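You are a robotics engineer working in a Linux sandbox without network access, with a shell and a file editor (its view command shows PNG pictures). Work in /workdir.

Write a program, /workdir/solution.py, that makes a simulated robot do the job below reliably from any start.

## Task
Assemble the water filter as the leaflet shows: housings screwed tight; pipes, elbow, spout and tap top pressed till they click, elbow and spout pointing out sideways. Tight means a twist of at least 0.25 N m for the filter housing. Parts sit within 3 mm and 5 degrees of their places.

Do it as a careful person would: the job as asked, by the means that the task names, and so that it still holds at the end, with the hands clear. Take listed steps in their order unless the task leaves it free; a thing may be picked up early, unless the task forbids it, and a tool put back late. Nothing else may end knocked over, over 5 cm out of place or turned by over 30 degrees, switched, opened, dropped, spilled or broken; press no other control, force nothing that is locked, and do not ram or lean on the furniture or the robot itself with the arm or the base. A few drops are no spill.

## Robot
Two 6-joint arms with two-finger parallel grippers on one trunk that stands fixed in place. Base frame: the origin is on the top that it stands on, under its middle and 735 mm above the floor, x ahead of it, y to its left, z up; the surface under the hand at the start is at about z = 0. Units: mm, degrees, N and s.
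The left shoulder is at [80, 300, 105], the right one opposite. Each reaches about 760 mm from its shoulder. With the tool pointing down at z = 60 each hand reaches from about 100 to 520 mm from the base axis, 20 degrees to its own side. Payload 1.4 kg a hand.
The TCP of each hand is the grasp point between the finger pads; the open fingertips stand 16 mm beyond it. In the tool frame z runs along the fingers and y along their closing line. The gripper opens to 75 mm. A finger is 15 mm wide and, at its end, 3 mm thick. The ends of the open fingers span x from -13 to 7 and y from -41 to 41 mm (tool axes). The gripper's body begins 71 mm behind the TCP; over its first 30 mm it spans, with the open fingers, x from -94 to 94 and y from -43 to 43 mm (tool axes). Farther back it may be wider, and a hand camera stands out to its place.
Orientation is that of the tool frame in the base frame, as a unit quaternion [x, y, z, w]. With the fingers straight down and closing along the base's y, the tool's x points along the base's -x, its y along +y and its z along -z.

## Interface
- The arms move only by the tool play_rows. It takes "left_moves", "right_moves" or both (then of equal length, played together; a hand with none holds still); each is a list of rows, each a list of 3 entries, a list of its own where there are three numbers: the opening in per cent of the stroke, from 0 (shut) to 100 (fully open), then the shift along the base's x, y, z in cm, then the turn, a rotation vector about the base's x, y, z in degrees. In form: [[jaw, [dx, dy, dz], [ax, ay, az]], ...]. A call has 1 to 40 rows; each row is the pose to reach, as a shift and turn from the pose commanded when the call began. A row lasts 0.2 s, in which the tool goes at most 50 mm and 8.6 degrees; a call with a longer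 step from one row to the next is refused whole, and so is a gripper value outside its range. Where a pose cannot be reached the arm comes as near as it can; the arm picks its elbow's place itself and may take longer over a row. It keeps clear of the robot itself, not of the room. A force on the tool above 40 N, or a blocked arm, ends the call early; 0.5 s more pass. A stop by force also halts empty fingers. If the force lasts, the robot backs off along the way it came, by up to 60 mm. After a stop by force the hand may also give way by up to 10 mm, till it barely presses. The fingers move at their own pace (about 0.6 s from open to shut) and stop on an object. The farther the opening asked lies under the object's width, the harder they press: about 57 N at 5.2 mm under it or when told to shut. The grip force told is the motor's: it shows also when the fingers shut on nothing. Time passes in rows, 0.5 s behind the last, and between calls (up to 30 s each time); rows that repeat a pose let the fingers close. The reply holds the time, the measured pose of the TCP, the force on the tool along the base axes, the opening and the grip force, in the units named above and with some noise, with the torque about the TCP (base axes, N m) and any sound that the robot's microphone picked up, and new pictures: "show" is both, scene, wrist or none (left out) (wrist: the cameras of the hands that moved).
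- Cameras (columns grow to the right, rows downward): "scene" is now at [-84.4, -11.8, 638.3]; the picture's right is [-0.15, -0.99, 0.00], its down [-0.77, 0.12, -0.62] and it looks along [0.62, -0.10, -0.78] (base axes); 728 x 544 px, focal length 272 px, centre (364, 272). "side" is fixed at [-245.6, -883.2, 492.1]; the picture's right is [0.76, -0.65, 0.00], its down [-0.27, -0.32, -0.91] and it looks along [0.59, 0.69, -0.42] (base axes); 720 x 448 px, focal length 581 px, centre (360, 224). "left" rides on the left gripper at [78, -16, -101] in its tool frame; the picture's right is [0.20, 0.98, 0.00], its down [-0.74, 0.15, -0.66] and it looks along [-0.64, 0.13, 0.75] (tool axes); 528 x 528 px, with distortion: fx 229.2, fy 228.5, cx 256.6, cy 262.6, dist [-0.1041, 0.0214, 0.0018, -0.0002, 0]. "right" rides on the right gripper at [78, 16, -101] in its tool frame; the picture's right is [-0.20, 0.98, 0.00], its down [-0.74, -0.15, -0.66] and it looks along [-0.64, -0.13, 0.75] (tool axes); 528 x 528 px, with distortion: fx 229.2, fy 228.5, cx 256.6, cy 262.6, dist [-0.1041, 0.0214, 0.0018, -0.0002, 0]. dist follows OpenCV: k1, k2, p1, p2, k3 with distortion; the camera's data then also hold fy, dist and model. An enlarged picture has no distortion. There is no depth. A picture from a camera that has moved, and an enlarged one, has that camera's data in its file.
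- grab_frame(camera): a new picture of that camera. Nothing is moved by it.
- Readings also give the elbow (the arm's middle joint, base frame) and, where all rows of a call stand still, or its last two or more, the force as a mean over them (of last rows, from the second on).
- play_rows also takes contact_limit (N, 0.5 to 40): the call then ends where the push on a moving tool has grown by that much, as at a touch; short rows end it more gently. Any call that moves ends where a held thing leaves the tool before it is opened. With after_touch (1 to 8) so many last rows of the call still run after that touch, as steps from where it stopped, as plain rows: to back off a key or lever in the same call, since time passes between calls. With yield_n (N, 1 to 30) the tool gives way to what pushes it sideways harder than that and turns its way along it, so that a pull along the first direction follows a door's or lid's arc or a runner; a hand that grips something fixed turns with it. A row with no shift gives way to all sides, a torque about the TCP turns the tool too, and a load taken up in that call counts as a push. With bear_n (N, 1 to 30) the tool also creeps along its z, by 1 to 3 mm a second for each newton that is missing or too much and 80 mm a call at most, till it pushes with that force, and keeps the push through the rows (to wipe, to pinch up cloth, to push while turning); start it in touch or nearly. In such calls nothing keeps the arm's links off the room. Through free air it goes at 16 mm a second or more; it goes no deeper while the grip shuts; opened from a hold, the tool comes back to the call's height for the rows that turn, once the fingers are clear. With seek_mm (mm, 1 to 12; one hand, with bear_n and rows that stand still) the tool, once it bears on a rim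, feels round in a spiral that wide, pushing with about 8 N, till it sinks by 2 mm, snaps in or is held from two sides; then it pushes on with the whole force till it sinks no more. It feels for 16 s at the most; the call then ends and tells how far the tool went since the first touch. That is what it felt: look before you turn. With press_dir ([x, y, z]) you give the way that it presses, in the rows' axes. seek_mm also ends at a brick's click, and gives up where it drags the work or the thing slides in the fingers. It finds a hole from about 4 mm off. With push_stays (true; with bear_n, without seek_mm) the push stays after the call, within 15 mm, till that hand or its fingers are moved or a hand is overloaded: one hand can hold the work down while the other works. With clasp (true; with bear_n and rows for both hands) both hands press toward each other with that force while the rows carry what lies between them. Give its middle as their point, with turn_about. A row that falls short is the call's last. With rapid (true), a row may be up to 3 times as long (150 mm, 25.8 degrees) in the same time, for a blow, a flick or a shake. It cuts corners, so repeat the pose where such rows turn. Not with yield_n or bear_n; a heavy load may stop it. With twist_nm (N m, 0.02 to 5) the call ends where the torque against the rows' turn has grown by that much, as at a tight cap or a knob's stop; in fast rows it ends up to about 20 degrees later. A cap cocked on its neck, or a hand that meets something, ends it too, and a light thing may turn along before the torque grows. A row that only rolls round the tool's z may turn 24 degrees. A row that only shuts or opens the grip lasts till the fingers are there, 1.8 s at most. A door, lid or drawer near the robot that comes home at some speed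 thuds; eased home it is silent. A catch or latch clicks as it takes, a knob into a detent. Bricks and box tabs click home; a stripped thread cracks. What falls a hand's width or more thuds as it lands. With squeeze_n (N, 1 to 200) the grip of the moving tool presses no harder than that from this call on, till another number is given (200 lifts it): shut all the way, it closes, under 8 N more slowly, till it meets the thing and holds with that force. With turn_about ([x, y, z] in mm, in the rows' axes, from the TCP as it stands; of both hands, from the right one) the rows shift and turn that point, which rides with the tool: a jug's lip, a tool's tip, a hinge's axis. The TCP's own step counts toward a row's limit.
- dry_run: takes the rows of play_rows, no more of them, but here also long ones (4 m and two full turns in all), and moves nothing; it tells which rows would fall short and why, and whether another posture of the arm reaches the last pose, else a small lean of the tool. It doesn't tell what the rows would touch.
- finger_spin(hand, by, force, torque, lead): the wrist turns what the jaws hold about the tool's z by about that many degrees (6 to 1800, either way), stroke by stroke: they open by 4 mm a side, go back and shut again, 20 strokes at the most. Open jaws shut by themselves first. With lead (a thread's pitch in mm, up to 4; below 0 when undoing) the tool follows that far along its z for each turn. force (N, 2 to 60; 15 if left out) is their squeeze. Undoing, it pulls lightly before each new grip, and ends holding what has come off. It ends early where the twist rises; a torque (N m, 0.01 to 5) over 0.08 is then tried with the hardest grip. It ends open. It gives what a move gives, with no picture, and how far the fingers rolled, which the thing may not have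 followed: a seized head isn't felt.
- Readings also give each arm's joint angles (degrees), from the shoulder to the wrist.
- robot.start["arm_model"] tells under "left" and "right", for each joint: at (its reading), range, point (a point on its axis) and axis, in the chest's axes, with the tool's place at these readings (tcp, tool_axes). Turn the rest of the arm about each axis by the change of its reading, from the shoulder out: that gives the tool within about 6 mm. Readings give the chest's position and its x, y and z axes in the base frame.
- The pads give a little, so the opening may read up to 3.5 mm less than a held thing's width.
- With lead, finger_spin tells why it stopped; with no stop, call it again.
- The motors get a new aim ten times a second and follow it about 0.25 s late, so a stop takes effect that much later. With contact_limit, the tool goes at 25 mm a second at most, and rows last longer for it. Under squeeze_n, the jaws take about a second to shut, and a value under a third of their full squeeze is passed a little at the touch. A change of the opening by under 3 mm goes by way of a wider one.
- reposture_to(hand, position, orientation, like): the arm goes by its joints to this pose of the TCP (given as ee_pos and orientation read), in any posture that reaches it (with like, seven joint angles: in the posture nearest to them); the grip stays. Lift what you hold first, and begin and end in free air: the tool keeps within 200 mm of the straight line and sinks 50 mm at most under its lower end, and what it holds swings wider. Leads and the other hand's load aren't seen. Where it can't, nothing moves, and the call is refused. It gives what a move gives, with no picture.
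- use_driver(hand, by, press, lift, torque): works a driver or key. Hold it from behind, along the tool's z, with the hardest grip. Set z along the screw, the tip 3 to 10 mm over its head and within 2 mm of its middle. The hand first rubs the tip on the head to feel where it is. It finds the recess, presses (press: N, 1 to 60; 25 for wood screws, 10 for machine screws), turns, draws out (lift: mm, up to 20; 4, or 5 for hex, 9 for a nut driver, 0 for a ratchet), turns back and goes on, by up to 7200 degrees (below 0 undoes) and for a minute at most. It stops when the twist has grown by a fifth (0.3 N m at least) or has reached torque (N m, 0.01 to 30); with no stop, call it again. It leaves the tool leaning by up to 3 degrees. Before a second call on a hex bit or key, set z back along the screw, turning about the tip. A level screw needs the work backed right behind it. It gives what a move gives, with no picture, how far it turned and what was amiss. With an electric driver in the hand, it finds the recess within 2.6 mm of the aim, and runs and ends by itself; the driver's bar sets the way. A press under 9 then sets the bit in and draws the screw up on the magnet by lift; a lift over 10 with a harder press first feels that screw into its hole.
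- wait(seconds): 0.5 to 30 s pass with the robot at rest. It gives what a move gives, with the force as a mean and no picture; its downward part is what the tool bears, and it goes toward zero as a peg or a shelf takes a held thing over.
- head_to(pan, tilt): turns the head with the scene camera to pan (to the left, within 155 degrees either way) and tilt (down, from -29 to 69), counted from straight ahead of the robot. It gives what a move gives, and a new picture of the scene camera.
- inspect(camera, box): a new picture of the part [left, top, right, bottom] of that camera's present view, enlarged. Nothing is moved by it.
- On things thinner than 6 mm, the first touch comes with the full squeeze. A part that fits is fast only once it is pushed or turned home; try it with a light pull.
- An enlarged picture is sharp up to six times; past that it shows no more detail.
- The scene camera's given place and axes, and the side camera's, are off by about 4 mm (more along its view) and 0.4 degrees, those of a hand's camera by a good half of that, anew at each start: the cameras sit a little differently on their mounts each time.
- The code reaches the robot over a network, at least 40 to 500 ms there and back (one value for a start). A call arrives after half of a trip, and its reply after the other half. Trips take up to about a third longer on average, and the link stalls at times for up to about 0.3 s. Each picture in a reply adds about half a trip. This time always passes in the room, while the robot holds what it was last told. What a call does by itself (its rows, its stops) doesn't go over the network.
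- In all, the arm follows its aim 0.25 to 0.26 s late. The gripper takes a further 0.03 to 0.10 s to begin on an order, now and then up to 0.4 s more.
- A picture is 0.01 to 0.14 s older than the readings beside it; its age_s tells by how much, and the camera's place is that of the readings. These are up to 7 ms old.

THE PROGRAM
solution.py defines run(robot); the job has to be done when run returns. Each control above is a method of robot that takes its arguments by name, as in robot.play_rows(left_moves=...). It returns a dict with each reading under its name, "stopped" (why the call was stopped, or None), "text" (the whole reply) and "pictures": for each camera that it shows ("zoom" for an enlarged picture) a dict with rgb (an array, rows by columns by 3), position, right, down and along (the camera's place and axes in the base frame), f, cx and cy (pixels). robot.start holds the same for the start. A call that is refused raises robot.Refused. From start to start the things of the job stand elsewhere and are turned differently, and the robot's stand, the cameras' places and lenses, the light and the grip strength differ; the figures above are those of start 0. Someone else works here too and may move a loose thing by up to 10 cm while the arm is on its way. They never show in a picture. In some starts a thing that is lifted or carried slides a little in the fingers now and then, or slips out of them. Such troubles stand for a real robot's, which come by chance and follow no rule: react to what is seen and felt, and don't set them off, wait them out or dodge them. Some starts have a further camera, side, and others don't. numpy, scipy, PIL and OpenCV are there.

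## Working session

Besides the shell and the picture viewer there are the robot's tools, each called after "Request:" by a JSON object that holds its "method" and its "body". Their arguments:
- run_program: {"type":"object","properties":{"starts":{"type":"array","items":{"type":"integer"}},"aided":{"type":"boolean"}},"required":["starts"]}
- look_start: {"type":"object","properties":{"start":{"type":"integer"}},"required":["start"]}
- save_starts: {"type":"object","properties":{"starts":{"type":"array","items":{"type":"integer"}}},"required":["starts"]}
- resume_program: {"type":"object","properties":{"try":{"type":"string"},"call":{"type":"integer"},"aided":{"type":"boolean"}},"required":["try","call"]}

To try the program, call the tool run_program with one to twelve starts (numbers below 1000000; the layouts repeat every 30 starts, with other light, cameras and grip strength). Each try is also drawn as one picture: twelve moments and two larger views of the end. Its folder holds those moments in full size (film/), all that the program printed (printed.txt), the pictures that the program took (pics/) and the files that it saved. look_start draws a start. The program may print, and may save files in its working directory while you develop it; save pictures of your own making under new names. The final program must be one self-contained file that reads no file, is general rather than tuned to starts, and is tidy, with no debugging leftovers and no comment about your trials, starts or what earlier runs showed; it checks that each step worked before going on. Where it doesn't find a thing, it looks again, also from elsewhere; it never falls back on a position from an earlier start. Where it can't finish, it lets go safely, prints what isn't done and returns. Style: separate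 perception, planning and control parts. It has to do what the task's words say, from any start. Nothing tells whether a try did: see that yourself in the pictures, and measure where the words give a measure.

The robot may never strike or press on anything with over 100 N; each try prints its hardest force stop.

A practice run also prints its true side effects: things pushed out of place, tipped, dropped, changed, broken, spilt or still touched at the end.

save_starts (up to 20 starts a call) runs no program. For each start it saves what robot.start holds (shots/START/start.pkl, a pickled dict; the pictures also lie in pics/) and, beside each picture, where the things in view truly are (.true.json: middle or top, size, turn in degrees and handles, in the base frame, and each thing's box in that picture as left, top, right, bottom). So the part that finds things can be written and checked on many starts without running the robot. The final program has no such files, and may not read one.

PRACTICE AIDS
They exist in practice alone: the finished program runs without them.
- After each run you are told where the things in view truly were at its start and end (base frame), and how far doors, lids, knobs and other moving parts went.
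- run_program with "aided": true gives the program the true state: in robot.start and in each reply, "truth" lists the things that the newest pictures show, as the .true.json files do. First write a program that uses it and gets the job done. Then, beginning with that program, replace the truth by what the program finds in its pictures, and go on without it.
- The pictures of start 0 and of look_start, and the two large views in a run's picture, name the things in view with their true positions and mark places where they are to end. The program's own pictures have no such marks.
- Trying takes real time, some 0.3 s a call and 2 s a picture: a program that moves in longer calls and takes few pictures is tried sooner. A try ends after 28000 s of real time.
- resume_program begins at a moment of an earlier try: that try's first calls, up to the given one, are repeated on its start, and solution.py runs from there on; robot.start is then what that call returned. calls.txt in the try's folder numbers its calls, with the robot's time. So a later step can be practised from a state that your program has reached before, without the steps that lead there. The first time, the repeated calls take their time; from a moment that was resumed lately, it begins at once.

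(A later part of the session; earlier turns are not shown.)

```bash
cd /workdir; cat src/s25*.py src/s30*.py
```

```text
from s20_shapes import *  #DEV

# ======================================================================================
# CATALOGUE: the parts, the base, the work board and the robot's own body.
# A part's frame has its origin at the bottom and z up, as it stands once it is fitted.
# ======================================================================================


def tipped(*degrees, axis=0):
    return [turn(axis, angle * DEG) for angle in degrees]


class Kind:
    """A sort of part.
    grips: (a, b, half width, closing direction or None for any) lines along which it may be pinched.
    rests: the ways it lies on a flat top. leans: further ways to look for it.
    entry: how far it slides into its place. hover: the height above its place from which it is lowered.
    drop: how far above its place it may be let go. finish: what makes it fast. pinned: it enters by a pin.
    sure: the share of its outline that a clear sighting shows."""

    def __init__(self, name, solids, colour, grips, rests, entry, drop, leans=(), twin=None, is_round=True,
                 hover=None, finish=None, body=None, sure=0.55, pinned=False):
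        self.name, self.shape, self.colour, self.grips = name, Shape(solids), colour, grips
        self.rests, self.leans, self.is_round, self.finish, self.sure = rests, list(leans), is_round, finish, sure
        self.entry, self.drop, self.hover, self.pinned = entry, drop, hover or entry + 13.0, pinned
        self.leeway = 0.0 if finish else drop - 3.0
        self.twins = np.array([np.eye(4)] + ([] if twin is None else [twin]))
        self.body = Rods.of(body) if body else self.shape.rods
        self.hull = thinned(self.shape.skin, np.clip(self.shape.reach / 5, 4.0, 10.0))
        self.corners = self.shape.skin[ConvexHull(self.shape.skin).vertices]

    def equals(self, steps):
        """Moves that leave the part looking the same."""
        spins = turn(2, np.arange(steps if self.is_round else 1) * 2 * math.pi / steps)
        return (self.twins[:, None] @ spins).reshape(-1, 4, 4)

    def apart(self, A, B):
        """The distance and the angle between two poses of the part."""
        best = []
        for twin in self.twins:
            C = A @ twin
            angle = angle_between(C[:3, 2], B[:3, 2]) if self.is_round else norm(difference(C, B)[3:])
            best.append((angle, norm(apply(C, self.shape.middle) - apply(B, self.shape.middle))))
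        return min(best)[::-1]

    def levelled(self, T):
        """The pose turned about the part's middle to the nearest way of lying on a flat top."""
        up, ups = T[2, :3], (np.array(self.rests)[:, None] @ self.twins)[..., 2, :3].reshape(-1, 3)
        if self.is_round:
            ups = np.c_[np.outer(norm(ups[:, :2]), unit(up[:2] + 1e-9)), ups[:, 2]]
        nearest = ups[(ups @ up).argmax()]
        rotation = exp_rotation(unit(np.cross(nearest, up)) * angle_between(nearest, up))
        return T @ pose(rotation, self.shape.middle - rotation @ self.shape.middle)


def end_for_end(length):
    return shift(z=length) @ turn(0, math.pi)


def cartridge_kind(name, tint):
    return Kind(name, [rod(0, 100, 18.05, tint, bore=6.1)], tint, [(30, 100, 18.0, None)], tipped(0, 90),
                entry=24.1, drop=3.0, twin=end_for_end(100.0))


def spout_solids():
    arc = [(30 - 30 * math.cos(t), 0, 143 + 30 * math.sin(t)) for t in np.linspace(0, math.pi, 9)]
    bends = [(0, 0, 52)] + arc + [(60, 0, 128)]
    return ([rod(0, 14, 4.8, CHROME, rims=(1, 0)), rod(14, 46, 12.0, CHROME), rod(46, 52, 12.0, CHROME, 5.5, rims=(0, 0))]
            + [rod(a, b, 5.0, CHROME, rims=(0, b is bends[-1])) for a, b in zip(bends, bends[1:])])


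def pipe_solids():
    solids = [rod((-14.5, 0, 26.4), (14.5, 0, 26.4), 6.0, BLUE, rims=(0, 0))]
    for x in (-20, 20):
        solids += [rod((x, 0, 0), (x, 0, 13.2), 3.85, BLUE, rims=(1, 0)), rod((x, 0, 13.2), (x, 0, 34.5), 6.5, NEUTRAL)]
    return solids


RING = Kind("seal ring", [rod(0, 4.6, 29.5, RED, bore=24.7)], RED, [(0, 4.6, 29.5, None)], tipped(0),
            entry=16.9, drop=9.0, leans=tipped(15, 30, 45, 60, 80), twin=end_for_end(4.6), sure=0.65)
SEDIMENT = cartridge_kind("white sediment cartridge", WHITE)
CARBON = cartridge_kind("black carbon cartridge", BLACK)
RESIN = cartridge_kind("orange resin cartridge", ORANGE)
GUIDE = Kind("top guide", [rod(0, 9.5, 5.4, NEUTRAL, rims=(1, 0)), rod(9.5, 19.8, 16.0, NEUTRAL),
                           rod(19.8, 23, 16.0, NEUTRAL, 13.0, rims=(0, 1))], NEUTRAL,
             [(9.5, 19.8, 16.0, None)], tipped(0, 41.5, 90, 180), entry=9.5, drop=5.2, pinned=True)
HOUSING = Kind("housing", [rod(0, 16, 27.6, BLUE, bore=25.4), rod(16, 96.7, 27.2, ANY, rims=(0, 0), clear=True),
                           rod(96.7, 116, 27.4, BLUE), rod(116, 119, 27.4, BLUE, 24.5, rims=(0, 1))], BLUE,
               [(40, 116, 27.4, None)], tipped(0, 90, 180), entry=13.2, drop=10.2, hover=122.0, finish="screw",
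               body=[rod(0, 119, 27.6, BLUE)], sure=0.45)
PIPE = Kind("link pipe", pipe_solids(), BLUE,
            [((-13, 0, 26.4), (13, 0, 26.4), 6.0, None), (13.2, 34.5, 26.5, EX)]
            + [((x - 3.5, 0, 17.25), (x + 3.5, 0, 17.25), 17.25, EZ) for x in (-20, 20)], tipped(0, 90, 180),
            entry=10.2, drop=5.0, leans=tipped(60, 120), twin=turn(2, math.pi), is_round=False, finish="click", sure=0.5,
            pinned=True)
ELBOW = Kind("elbow", [rod(0, 13.2, 3.85, GREEN, rims=(1, 0)), rod(13.2, 36.5, 7.2, GREEN),
                       rod((5, 0, 28.2), (26.2, 0, 28.2), 5.2, GREEN, rims=(0, 1))], GREEN,
             [(13.2, 36.5, 7.2, None), ((9.5, 0, 23), (9.5, 0, 33.4), 16.7, EX), (1.0, 11.0, 3.85, EX),
              ((11, 0, 28.2), (25.5, 0, 28.2), 5.2, EZ), ((-3.5, 0, 18.25), (3.5, 0, 18.25), 18.25, EZ)],
             [turn(0, side * 90 * DEG) @ turn(2, side * -4.4 * DEG) for side in (1, -1)] + tipped(180),
             entry=10.2, drop=5.0, leans=tipped(0, 55, -55) + tipped(-90, axis=1), is_round=False, finish="click",
             pinned=True)
TRIM = Kind("trim ring", [rod(0, 11.5, 20.0, CHROME, bore=10.65)], CHROME, [(0, 11.5, 20.0, None)], tipped(0),
            entry=12.8, drop=6.0, leans=tipped(25, 50, 90), twin=end_for_end(11.5), sure=0.52)
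SPOUT = Kind("spout", spout_solids(), CHROME, [(14, 46, 12.0, None), (54, 140, 5.0, None)], tipped(93, -93),
             entry=14.0, drop=5.0, is_round=False, finish="click", sure=0.42, pinned=True)
SPOUT_STEM = Shape(spout_solids()[:4])
TAP = Kind("tap top", [rod(0, 20, 16.0, BLUE, bore=4.0, bores=(1, 0)), rod(20, 22, 16.0, BLUE, 14.0, rims=(0, 1))],
           BLUE, [(0, 20, 16.0, None)], tipped(0, 90, 180), entry=13.9, drop=6.0, leans=tipped(25), finish="click")

# The base's frame: origin in the middle of its top, x toward the spout.
NECKS = [(x, 27.0) for x in (-110.0, -25.0, 60.0)]
SOCKETS = [(x, -44.0) for x in (-140.0, -87.5, -47.5, -2.5, 37.5)]
BASE_HEIGHT = 36.7
BASE_BLOCK = Block.box((-165, -70, -BASE_HEIGHT), (165, 70, 0))


def upright(xy, height, radius, bore=0.0, foot=0.0, tint=NEUTRAL, rims=(1, 1)):
    return rod((*xy, foot), (*xy, height), radius, tint, bore=bore, rims=rims, bores=(0, 1))


def base_shape():
    solids = [upright(xy, 16.9, 23.75, 19.4) for xy in NECKS] + [upright(xy, 24.1, 5.42, rims=(0, 1)) for xy in NECKS]
    solids += [upright(xy, 9.6, 8.43, 4.3) for xy in SOCKETS] + [upright((135, 30), 12.8, 9.9, 5.33)]
    solids += [upright((135, -40), 3.5, 11.0), upright((135, -40), 16.4, 3.6, foot=3.5, tint=ANY, rims=(0, 1))]
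    lines = [((-158, s * 69.85, -2.9), (158, s * 69.85, -2.9), s * EY, EZ, NEUTRAL) for s in (1, -1)]
    lines += [((s * 164.7, -63, -2.9), (s * 164.7, 63, -2.9), s * EX, EZ, NEUTRAL) for s in (1, -1)]
    return Shape(solids, lines, [Block.box((-162, -67, -BASE_HEIGHT), (162, 67, -3.5))])


BASE = base_shape()

# The leaflet's steps in their order: the kind of part and its place on the base.
STEPS = ([(RING, shift(*xy)) for xy in NECKS]
         + [(kind, shift(*xy)) for kind, xy in zip((SEDIMENT, CARBON, RESIN), NECKS)]
         + [(GUIDE, shift(*xy, 90.5)) for xy in NECKS]
         + [(HOUSING, shift(*xy, 3.7)) for xy in NECKS]
         + [(PIPE, shift(x, -44.0, -0.6)) for x in (-67.5, 17.5)]
         + [(ELBOW, shift(-140.0, -44.0, -0.6) @ turn(2, math.pi)), (TRIM, shift(135.0, 30.0)),
            (SPOUT, shift(135.0, 30.0, -1.2)), (TAP, shift(135.0, -40.0, 2.5))])

# Where a part can be stood upright, loose and turned any way, to be taken anew.
SPARE_SOCKETS = {ELBOW: [shift(-140.0, -44.0, -0.6), shift(135.0, 30.0, -0.4)], SPOUT: [shift(135.0, 30.0, -1.2)]}
THREAD_PITCH, THREAD_TURNS = 3.0, 3.0

# The board's frame: origin on its top, x away from the robot. Holders, leaflet and walls are fixed to it.
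BOARD_TOP = 12.0
BOARD_BLOCK = Block.box((-133.5, -449, -60), (371, 449, 0))
LEAFLET_BLOCK = Block([(x, y, z) for y in (-19, -443) for x, z in ((177, 0), (330, 264), (371, 264), (371, 0))])
HOLDERS = [[upright((-78.8, y), 12.3, 11.15, 6.1) for y in (225.1, 310.2, 395.2)],
           [upright((6.2, y), 10.6, 9.9, 4.7) for y in (-214.9, -254.9, -299.9, -339.9)] + [upright((8.2, -406.8), 10.6, 9.9, 4.7)],
           [upright((96.4, -240.0), 31.5, 17.0, 12.6)]]
RAILS = [rod((x, y - 31, 4.4), (x, y + 31, 4.4), 3.6, NEUTRAL) for x in (-95.5, -63.0) for y in (-225, -310, -395)]
BOARD = Shape(sum(HOLDERS, []), [((-133.3, -440, -1), (-133.3, 440, -1), -EX, EZ, ANY),
                                 ((371.4, 20, -1), (371.4, 440, -1), EX, EZ, ANY),
                                 ((-120, 449.1, -1), (360, 449.1, -1), EY, EZ, ANY),
                                 ((-120, -449.1, -1), (150, -449.1, -1), -EY, EZ, ANY),
                                 ((177.1, -20, 2), (177.1, -441, 2), -EZ, -EX, NEUTRAL)])
BOARD_RIM = Rods.of([rod((*a, -5), (*b, -5), 6.0, ANY) for a, b in zip(
    ((-133, -449), (-133, 449), (371, 620), (371, -449)), ((-133, 449), (371, 449), (371, -449), (-133, -449)))])
TABLE_HALF_WIDTH = 620.0
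BOARD_SOLIDS = ([BOARD_BLOCK, LEAFLET_BLOCK, Rods.of(RAILS)] + [Rods.of(group) for group in HOLDERS]
                + [Block.box((372, -2000, -500), (900, 2000, 1500)),
                   Block.box((-1500, TABLE_HALF_WIDTH + 5, -500), (900, 2000, 1500))])

# What stands still in the robot's frame: the table, the head's pole and the feet of the arms.
TABLE_BLOCK = Block.box((-2000, -2000, -500), (2000, 2000, 0))
ROBOT_SOLIDS = [Rods.of([rod((0, 0, 0), (0, 0, 40), 58, ANY), rod((0, 0, 0), (-90, 0, 700), 34, ANY)])]
for foot in ARM_FOOT.values():
    ROBOT_SOLIDS += [Block.box(foot + (-38, -105, -5), foot + (42, 105, 8)),
                     Rods.of([rod(foot, foot + (0, 0, 70), 46, ANY)])]
SELF_MARGIN = 11.0
KEEP_OUT = [solid.grown(SELF_MARGIN) if isinstance(solid, Rods) else solid for solid in ROBOT_SOLIDS]

# The hand in the tool frame. A finger by its sections: z, the x of its back edge, its thickness.
FINGER_FRONT, FINGER_TIP, FULL_OPENING = 6.5, 16.0, 75.0
FINGER_SECTIONS = np.array([(16, -8, 3), (8, -13, 4.5), (0, -20, 6), (-10, -29, 8), (-23, -40, 12), (-42, -61, 18),
                            (-53, -96, 23), (-68, -96, 23)], float)


def finger_back(z):
    return np.interp(-z, -FINGER_SECTIONS[:, 0], FINGER_SECTIONS[:, 1])


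def hand_spheres():
    """Rows of x, y, z, radius, the finger that the sphere moves with, and the gap to leave round it."""
    rows = []
    for z in (14.4, 10.5, 5.5, -1.5, -10.5, -22.0, -37.0, -56.0):
        r = np.interp(-z, -FINGER_SECTIONS[:, 0], FINGER_SECTIONS[:, 2]) / 2
        back, front = finger_back(z) + r, FINGER_FRONT - r
        rows += [(x, side * r, z, r, side, np.interp(-z, (-10, 20, 56), (0.7, 2.0, 4.0))) for side in (1, -1)
                 for x in np.linspace(back, front, 2 + int((front - back) / max(5.0, 2.2 * r)))]
    rows += [(x, y, -75, 15, 0, 4) for x in (-80, -56, -32, -9) for y in (-29, 0, 29)]
    rows += [(-44, 0, z, 30, 0, 5) for z in (-105, -135, -165)] + [(-80, 0, -97, 17, 0, 5)]
    rows += [(x, 0, -116 + 0.1 * x, 11, 0, 4) for x in (-5, 15, 35, 55)] + [(78, 0, -104, 22, 0, 4)]
    return np.array(rows, float)


HAND = hand_spheres()
FINGERTIPS = HAND[:, 2] > 0.0
HAND_SAMPLE = (np.arange(len(HAND)) % 3 == 0) | (HAND[:, 2] < -90.0)
CAMERA_SIDE = {"left": -16.0, "right": 16.0}
# Spheres that cover the arm: the link that they ride on, x, y, z, radius.
ARM = np.array([(1, 0, 0, z, 46) for z in (130, 195, 264)] + [(2, -55, 0, z, 42) for z in (15, 70, 130, 190)]
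               + [(2, -60, y, 245, 36) for y in (-18, 18)] + [(3, 0, 0, 40, 36), (3, 0, 0, 74, 36), (3, -55, 0, 74, 34)], float)


def hand_points(hand, opening):
    """The centres of the hand's spheres in the tool frame, for one opening or for several."""
    points = HAND[:, :3] + np.asarray(opening, float)[..., None, None] / 2 * HAND[:, 4:5] * EY
    points[..., 1] += CAMERA_SIDE[hand] * np.clip((HAND[:, 0] + 5) / 83, 0, 1) * (HAND[:, 2] < -100)
    return points


def arm_points(frames):
    return np.stack([apply(frames[int(row[0])], row[1:4]) for row in ARM], -2)


def arm_solid(hand, q):
    """A whole arm as rods."""
    f = link_frames(hand, q)
    ends = [((0, 0, 0, 50), (0, 20, 0, 105), 46), ((1, 0, 0, -25), (1, 0, 0, 290), 46), ((2, -55, 0, -20), (2, -60, 0, 270), 42),
            ((3, 0, 0, 0), (3, -15, 0, 100), 46), ((6, -44, 0, -166), (6, -44, 0, -55), 62), ((6, -12, 0, -60), (6, -4, 0, 16), 52),
            ((6, -10, 0, -112), (6, 96, 0, -104), 34)]
    return Rods.of([rod(apply(f[a[0]], a[1:]), apply(f[b[0]], b[1:]), radius, ANY) for a, b, radius in ends])


@functools.lru_cache(maxsize=64)
def finger_screens(opening):
    """The two fingers as solids that hide things from the hand's camera, a little larger than they are."""
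    front = [(x, y, z + 2.0 * (z > 15)) for z, back, thick in FINGER_SECTIONS[:6]
             for x in (back - 2.0, FINGER_FRONT + 1.5) for y in (-0.8, thick + 2.0)]
    rear = [(x, y, z) for x in (-98, FINGER_FRONT + 1.5) for y in (-1, 25) for z in (-48, -70)]
    return [Block((np.array(corners) + (0, opening / 2, 0)) * (1, side, 1)) for side in (1, -1) for corners in (front, rear)]
from s25_catalogue import *  #DEV

# ======================================================================================
# PERCEPTION, LOW LEVEL: pictures, their edges and colours, and fitting shapes to them.
# ======================================================================================

BINS = 8


def ramp(value, low, high):
    return np.clip((value - low) / (high - low), 0.0, 1.0)


class View:
    """One picture with its camera. T (camera to world) may be replaced by a better estimate."""

    def __init__(self, picture, white=(1.0, 1.0, 1.0)):
        self.rgb = np.ascontiguousarray(picture["rgb"])
        u, _, vt = np.linalg.svd(np.stack([picture["right"], picture["down"], picture["along"]], 1))
        self.told = pose(u @ vt, picture["position"])
        self.T = self.told.copy()
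        self.f = np.array([picture["f"], picture.get("fy", picture["f"])], float)
        self.centre = np.array([picture["cx"], picture["cy"]], float) - 0.5
        self.dist = np.asarray(picture.get("dist", np.zeros(5)), float)
        self.size = np.array(self.rgb.shape[1::-1])
        self.white = np.asarray(white, np.float32)
        self.screens, self.blur = [], 1.0
        self._made = {}

    @property
    def eye(self):
        return self.T[:3, 3]

    def halved(self):
        """The same view with half as many pixels each way."""
        half = copy.copy(self)
        half.size, half.f, half.centre, half._made = self.size // 2, self.f / 2, (self.centre - 0.5) / 2, {}
        half.rgb = cv2.resize(self.rgb[:half.size[1] * 2, :half.size[0] * 2], tuple(half.size.tolist()),
                              interpolation=cv2.INTER_AREA)
        half.blur = 0.6
        return half

    def project(self, points):
        c = (points - self.T[:3, 3]) @ self.T[:3, :3]
        p = c[..., :2] / np.maximum(c[..., 2:], 1e-3)
        if self.dist.any():
            p = np.clip(p, -50.0, 50.0)
            k1, k2, p1, p2, _ = self.dist
            x, y = p[..., 0], p[..., 1]
            r2 = x * x + y * y
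            scale = 1 + r2 * (k1 + k2 * r2)
            p = np.stack([x * scale + 2 * p1 * x * y + p2 * (r2 + 2 * x * x),
                          y * scale + 2 * p2 * x * y + p1 * (r2 + 2 * y * y)], -1)
        return p * self.f + self.centre

    def rays(self, pixels):
        p = (np.asarray(pixels, float).reshape(-1, 2) - self.centre) / self.f
        if self.dist.any():
            p = cv2.undistortPoints(p[:, None], np.eye(3), self.dist)[:, 0]
        return unit(np.c_[p, np.ones(len(p))]) @ self.T[:3, :3].T

    def on_plane(self, pixels, height):
        rays = self.rays(pixels)
        return self.eye + rays * ((height - self.eye[2]) / np.minimum(rays[:, 2], -1e-3))[:, None]

    def pixel_size(self, point):
        """Millimetres per pixel at a point."""
        return max((point - self.eye) @ self.T[:3, 2], 20.0) / self.f[0]

    def table_scale(self):
        """Millimetres per pixel where the middle of the picture meets the table."""
        return min(self.pixel_size(self.on_plane(self.size / 2, 0.0)[0]), 1500.0 / self.f[0])

    def inside(self, pixels, border=2):
        return ((pixels > border) & (pixels < self.size - 1 - border)).all(-1)

    def hidden(self, points, screens=()):
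        """Which points are behind the robot (self.screens) or behind further solids."""
        out = np.zeros(len(points), bool)
        for screen in list(self.screens) + list(screens):
            out |= screen.hide(points, self.eye)
        return out

    def covered(self, solids, grow=2):
        """The mask of the pixels in which solids appear."""
        mask = np.zeros(self.rgb.shape[:2], np.uint8)
        for hull in (hull for solid in solids for hull in solid.hulls()):
            if ((hull - self.eye) @ self.T[:3, 2]).min() > 5.0:
                cv2.fillConvexPoly(mask, cv2.convexHull(self.project(hull).clip(-9e3, 9e3).round().astype(np.int32)), 1)
        return cv2.dilate(mask, np.ones((2 * grow + 1,) * 2, np.uint8)) > 0

    def made(self, key, make):
        if key not in self._made:
            self._made[key] = make()
        return self._made[key]

    def release(self, name):
        self._made = {key: value for key, value in self._made.items() if key[0] != name}

    def colours(self):
        return self.made("colours", lambda: cv2.GaussianBlur(self.rgb.astype(np.float32), (0, 0), self.blur) / self.white)

    def gradients(self):
        def make():
            colours = self.colours()
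            scale = 0.125 / math.sqrt(3) / (cv2.blur(colours, (7, 7)) + 14.0)
            vivid = (2.0 * np.eye(3) - 1.0 / 3.0).astype(np.float32)
            return tuple(cv2.transform(cv2.Sobel(colours, cv2.CV_32F, dx, 1 - dx) * scale, vivid) for dx in (1, 0))
        return self.made("gradients", make)

    def tint(self, tint):
        return self.made(("tint", tint), lambda: tint_likeness(self.colours(), tint))

    def edge_maps(self, spread):
        """For each direction of the normal, how strong an edge lies within spread pixels."""
        def crests():
            gx, gy = self.gradients()
            xx, yy, xy = (cv2.GaussianBlur(cv2.transform(p, np.ones((1, 3), np.float32)), (0, 0), 1.0)
                          for p in (gx * gx, gy * gy, gx * gy))
            size, twice = cv2.cartToPolar(xx - yy, 2 * xy)
            strength = np.sqrt(size)
            nx, ny = cv2.polarToCart(np.full_like(twice, 1.5), twice / 2)
            x, y = np.meshgrid(*(np.arange(n, dtype=np.float32) for n in self.size))
            beside = np.maximum(*(cv2.remap(strength, x + s * nx, y + s * ny, cv2.INTER_LINEAR) for s in (1, -1)))
            return np.where(strength >= beside, saturate(strength), 0.0).astype(np.float32), twice

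        def make():
            strength, twice = self.made("crests", crests)
            disc = cv2.getStructuringElement(cv2.MORPH_ELLIPSE, (2 * spread + 1,) * 2)
            maps = np.empty((BINS,) + strength.shape, np.uint8)
            for k in range(BINS):
                match = strength * ramp(np.cos(twice - np.float32(2 * math.pi * k / BINS)), 0.55, 0.88)
                maps[k] = cv2.blur(cv2.dilate((255 * match).astype(np.uint8), disc), (spread + 1 | 1,) * 2)
            return maps
        return self.made(("edges", spread), make)


def saturate(strength):
    """Edge contrast (log brightness per pixel) as a share from 0 to 1."""
    square = np.maximum(strength - 0.004, 0.0) ** 2
    return square / (square + 0.016 ** 2)


def tint_likeness(colours, tint):
    """How well white-balanced colours (..., 3) suit a tint, from 0 to 1."""
    r, g, b = (colours[..., k] + 4.0 for k in range(3))
    if tint == RED:
        return ramp(r / np.maximum(g, b), 1.45, 2.0) * ramp(g / b, 1.75, 1.4)
    if tint == GREEN:
        return ramp(g / np.maximum(r, b), 1.15, 1.45)
    if tint == BLUE:
        return ramp(b / r, 1.35, 1.9) * ramp(b / g, 1.1, 1.3)
    if tint == ORANGE:
        return ramp(r / g, 1.35, 1.6) * ramp(g / b, 1.4, 1.8)
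    if tint in (ANY, CHROME):
        return np.ones_like(r)
    neutral = ramp(r / b, 1.42, 1.22) * ramp(b / r, 1.6, 1.3) * ramp(g / np.maximum(r, b), 1.25, 1.1)
    if tint == WHITE:
        return neutral * ramp(g, 35.0, 70.0)
    if tint == BLACK:
        return neutral * ramp(g, 95.0, 60.0)
    return neutral


def sample(image, pixels):
    pixels = pixels.astype(np.float32)
    return cv2.remap(image, pixels[..., 0], pixels[..., 1], cv2.INTER_LINEAR, borderMode=cv2.BORDER_REPLICATE)


class Outline:
    """The visible edge points of a shape in a view; with screens None, also those hidden or out of the picture."""

    def __init__(self, view, shape, T, screens=(), spacing=5.0):
        size = view.pixel_size(apply(T, shape.middle))
        step = 2.0 ** (round(2 * math.log2(np.clip(spacing * size, 0.7, 8.0))) / 2)
        local, tangents, outward, tints, bounds = shape.outline(apply(inverse(T), view.eye), step)
        points, R = apply(T, local), T[:3, :3]
        around = view.project(points[:, None] + 0.1 * np.r_[np.zeros((1, 3)), np.eye(3)])
        pixels, slopes = around[:, 0], (around[:, 1:] - around[:, :1]) / 0.1
        along = np.einsum("nk,nkj->nj", tangents @ R.T, slopes)
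        normals = unit(np.c_[along[:, 1], -along[:, 0]])
        pull = np.einsum("nkj,nj->nk", slopes, normals)
        flip = np.where(np.sum(pull * (outward @ R.T), 1) < 0, -1.0, 1.0)[:, None]
        weights = np.clip(norm(along) * size, 0.15, 1.0)
        keep = (points - view.eye) @ view.T[:3, 2] > 10.0
        if screens is not None:
            keep &= view.inside(pixels)
            keep[keep] = ~view.hidden(points[keep] + 1.5 * unit(view.eye - points[keep]), screens)
        self.view, self.size, self.step = view, size, step
        self.share = weights[keep].sum() / max(weights.sum(), 1e-6)
        self.local, self.points, self.pixels = local[keep], points[keep], pixels[keep]
        self.normals, self.pull = (normals * flip)[keep], (pull * flip)[keep]
        shaded = (tints == WHITE) & (norm(points - view.eye) < 140.0)
        self.tints, self.bounds, self.weights = np.where(shaded, NEUTRAL, tints)[keep], bounds[keep], weights[keep]

    def __len__(self):
        return len(self.pixels)

    def edges(self, span):
        """Edge crests along each normal within span pixels: offsets and how far they can be trusted."""
        shiny = (self.tints == CHROME) & self.bounds
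        beyond = 3 + round(2.5 / self.size) if shiny.any() else 0
        steps, count = np.arange(-span - 1, span + 2 + beyond), 2 * span + 1
        pixels = self.pixels[:, None] + steps[:, None] * self.normals[:, None]
        gx, gy = (sample(g, pixels) for g in self.view.gradients())
        nx, ny = (self.normals[:, k, None, None].astype(np.float32) for k in (0, 1))
        across, along = norm(gx * nx + gy * ny), norm(gx * ny - gy * nx)
        before, here, after = (across[:, k:k + count] for k in range(3))
        crest = (here > before) & (here >= after)
        offsets = steps[1:count + 1] + crest * (after - before) / np.maximum(2 * (2 * here - before - after), 1e-9)
        trust = crest * saturate(here) * ramp(along[:, 1:count + 1] / (here + 1e-9), 0.9, 0.4)
        if beyond:
            # Chrome is full of mirrored edges: its true border has a calm background beside it.
            unrest = np.max([across[shiny, k:k + count] for k in range(4, beyond + 3)], 0)
            trust[shiny] *= 0.15 + 0.85 * ramp(unrest / (here[shiny] + 0.01), 1.1, 0.45)
        tints = set(self.tints.tolist()) - {ANY, CHROME}
        if tints:
            colours = sample(self.view.colours(), pixels[:, 1:count + 1] - 2.0 * self.normals[:, None])
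            for tint in tints:
                rows = self.tints == tint
                trust[rows] *= 0.15 + 0.85 * tint_likeness(colours[rows], tint)
        return offsets, trust

    def support(self, slack=1.5):
        """For each point, how well an edge of the picture runs through it."""
        if not len(self):
            return np.zeros(0)
        offsets, trust = self.edges(int(2 * slack) + 1)
        return (trust * np.exp(-0.5 * (offsets / slack) ** 2)).max(1)

    def lengths(self):
        """The length (mm) that each point stands for; inner edges count for less."""
        return self.weights * np.where(self.bounds, 1.0, 0.6) * self.step

    def rate(self, support):
        """From the support of each point (..., n) to a share. The weakest third of the outline, by place
        or by direction, counts extra, so that a mere pair of straight lines does not pass for a part."""
        lengths, offsets = self.lengths(), self.pixels - self.pixels.mean(0)
        axis = np.linalg.eigh(offsets.T @ offsets)[1][:, 1]
        along = offsets @ axis
        place = np.minimum(3 * (along - along.min()) / (np.ptp(along) + 1e-6), 2).astype(int)
        way = np.round(np.arctan2(self.normals @ axis, self.normals @ (-axis[1], axis[0])) / math.pi * 3).astype(int) % 3
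        groups = np.c_[np.ones(len(self)), np.eye(3)[place], np.eye(3)[way]] * lengths[:, None]
        groups = groups[:, groups.sum(0) > 0.07 * lengths.sum()]
        shares = support @ (groups / (groups.sum(0) + 0.5)).astype(np.float32)
        return (0.6 * shares[..., 0] + 0.4 * shares.min(-1)) * lengths.sum() / (lengths.sum() + 8.0)

    def tally(self, slack=1.5):
        """The length (mm) of the outline that lies on edges, and its whole visible length."""
        if len(self) < 4:
            return np.zeros(2)
        return np.array([self.rate(self.support(slack)), 1.0]) * self.lengths().sum()

    def search(self, shifts, maps):
        """The score on a view's edge maps for each shift (pixels) of the whole outline."""
        if len(self) < 4:
            return np.zeros(len(shifts))
        bins = np.round(np.arctan2(self.normals[:, 1], self.normals[:, 0]) / math.pi * BINS).astype(np.int32) % BINS
        width, height = self.view.size
        x, y = (np.round(self.pixels[:, k]).astype(np.int32) + np.round(shifts[:, k, None]).astype(np.int32)
                for k in (0, 1))
        found = maps.reshape(-1)[(bins * height + y.clip(0, height - 1)) * width + x.clip(0, width - 1)]
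        found[(x < 0) | (x >= width) | (y < 0) | (y >= height)] = 60
        return self.rate(found) / 255


def information(shift_mm, turn_deg, axes=np.eye(3)):
    """Inverse covariance of a pose step from standard deviations along and about the given axes."""
    out = np.zeros((6, 6))
    out[:3, :3] = axes @ np.diag(np.broadcast_to(shift_mm, 3).astype(float) ** -2) @ axes.T
    out[3:, 3:] = axes @ np.diag((np.broadcast_to(turn_deg, 3) * DEG) ** -2) @ axes.T
    return out


def fit_pose(T, outlines_at, expected, firmness, widths=(6.0, 3.0, 1.5, 1.0)):
    """Moves the pose T till the outlines that it gives lie on edges, held toward the expected pose.
    Returns the pose and the information that the pictures gave."""
    gained = np.zeros((6, 6))
    for width in widths:
        terms = []
        for outline in outlines_at(T):
            if len(outline) > 3:
                slopes = np.c_[outline.pull, np.cross(outline.points - T[:3, 3], outline.pull)]
                terms.append((slopes, outline.weights) + outline.edges(int(2.5 * width) + 2))
        if not terms:
            break
        slopes, weights, offsets, trust = (np.concatenate(v) for v in zip(*terms))
        rows, columns = np.nonzero(trust > 0.02)
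        offsets, trust = offsets[rows, columns], trust[rows, columns]
        step, away = np.zeros(6), difference(T, expected)
        for sigma in width * np.array([1.0, 1.0, 0.8, 0.8, 0.65, 0.65]):
            belief = trust * np.exp(-0.5 * ((offsets - (slopes @ step)[rows]) / sigma) ** 2)
            total = np.bincount(rows, belief, len(slopes))
            aim = np.bincount(rows, belief * offsets, len(slopes)) / (total + 1e-9)
            weighted = slopes.T * (weights * total / (total + 0.15) / (2.0 * sigma) ** 2)
            gained = weighted @ slopes
            step = np.linalg.solve(gained + firmness, weighted @ aim - firmness @ away)
        T = nudged(T, step)
    return T, gained
```

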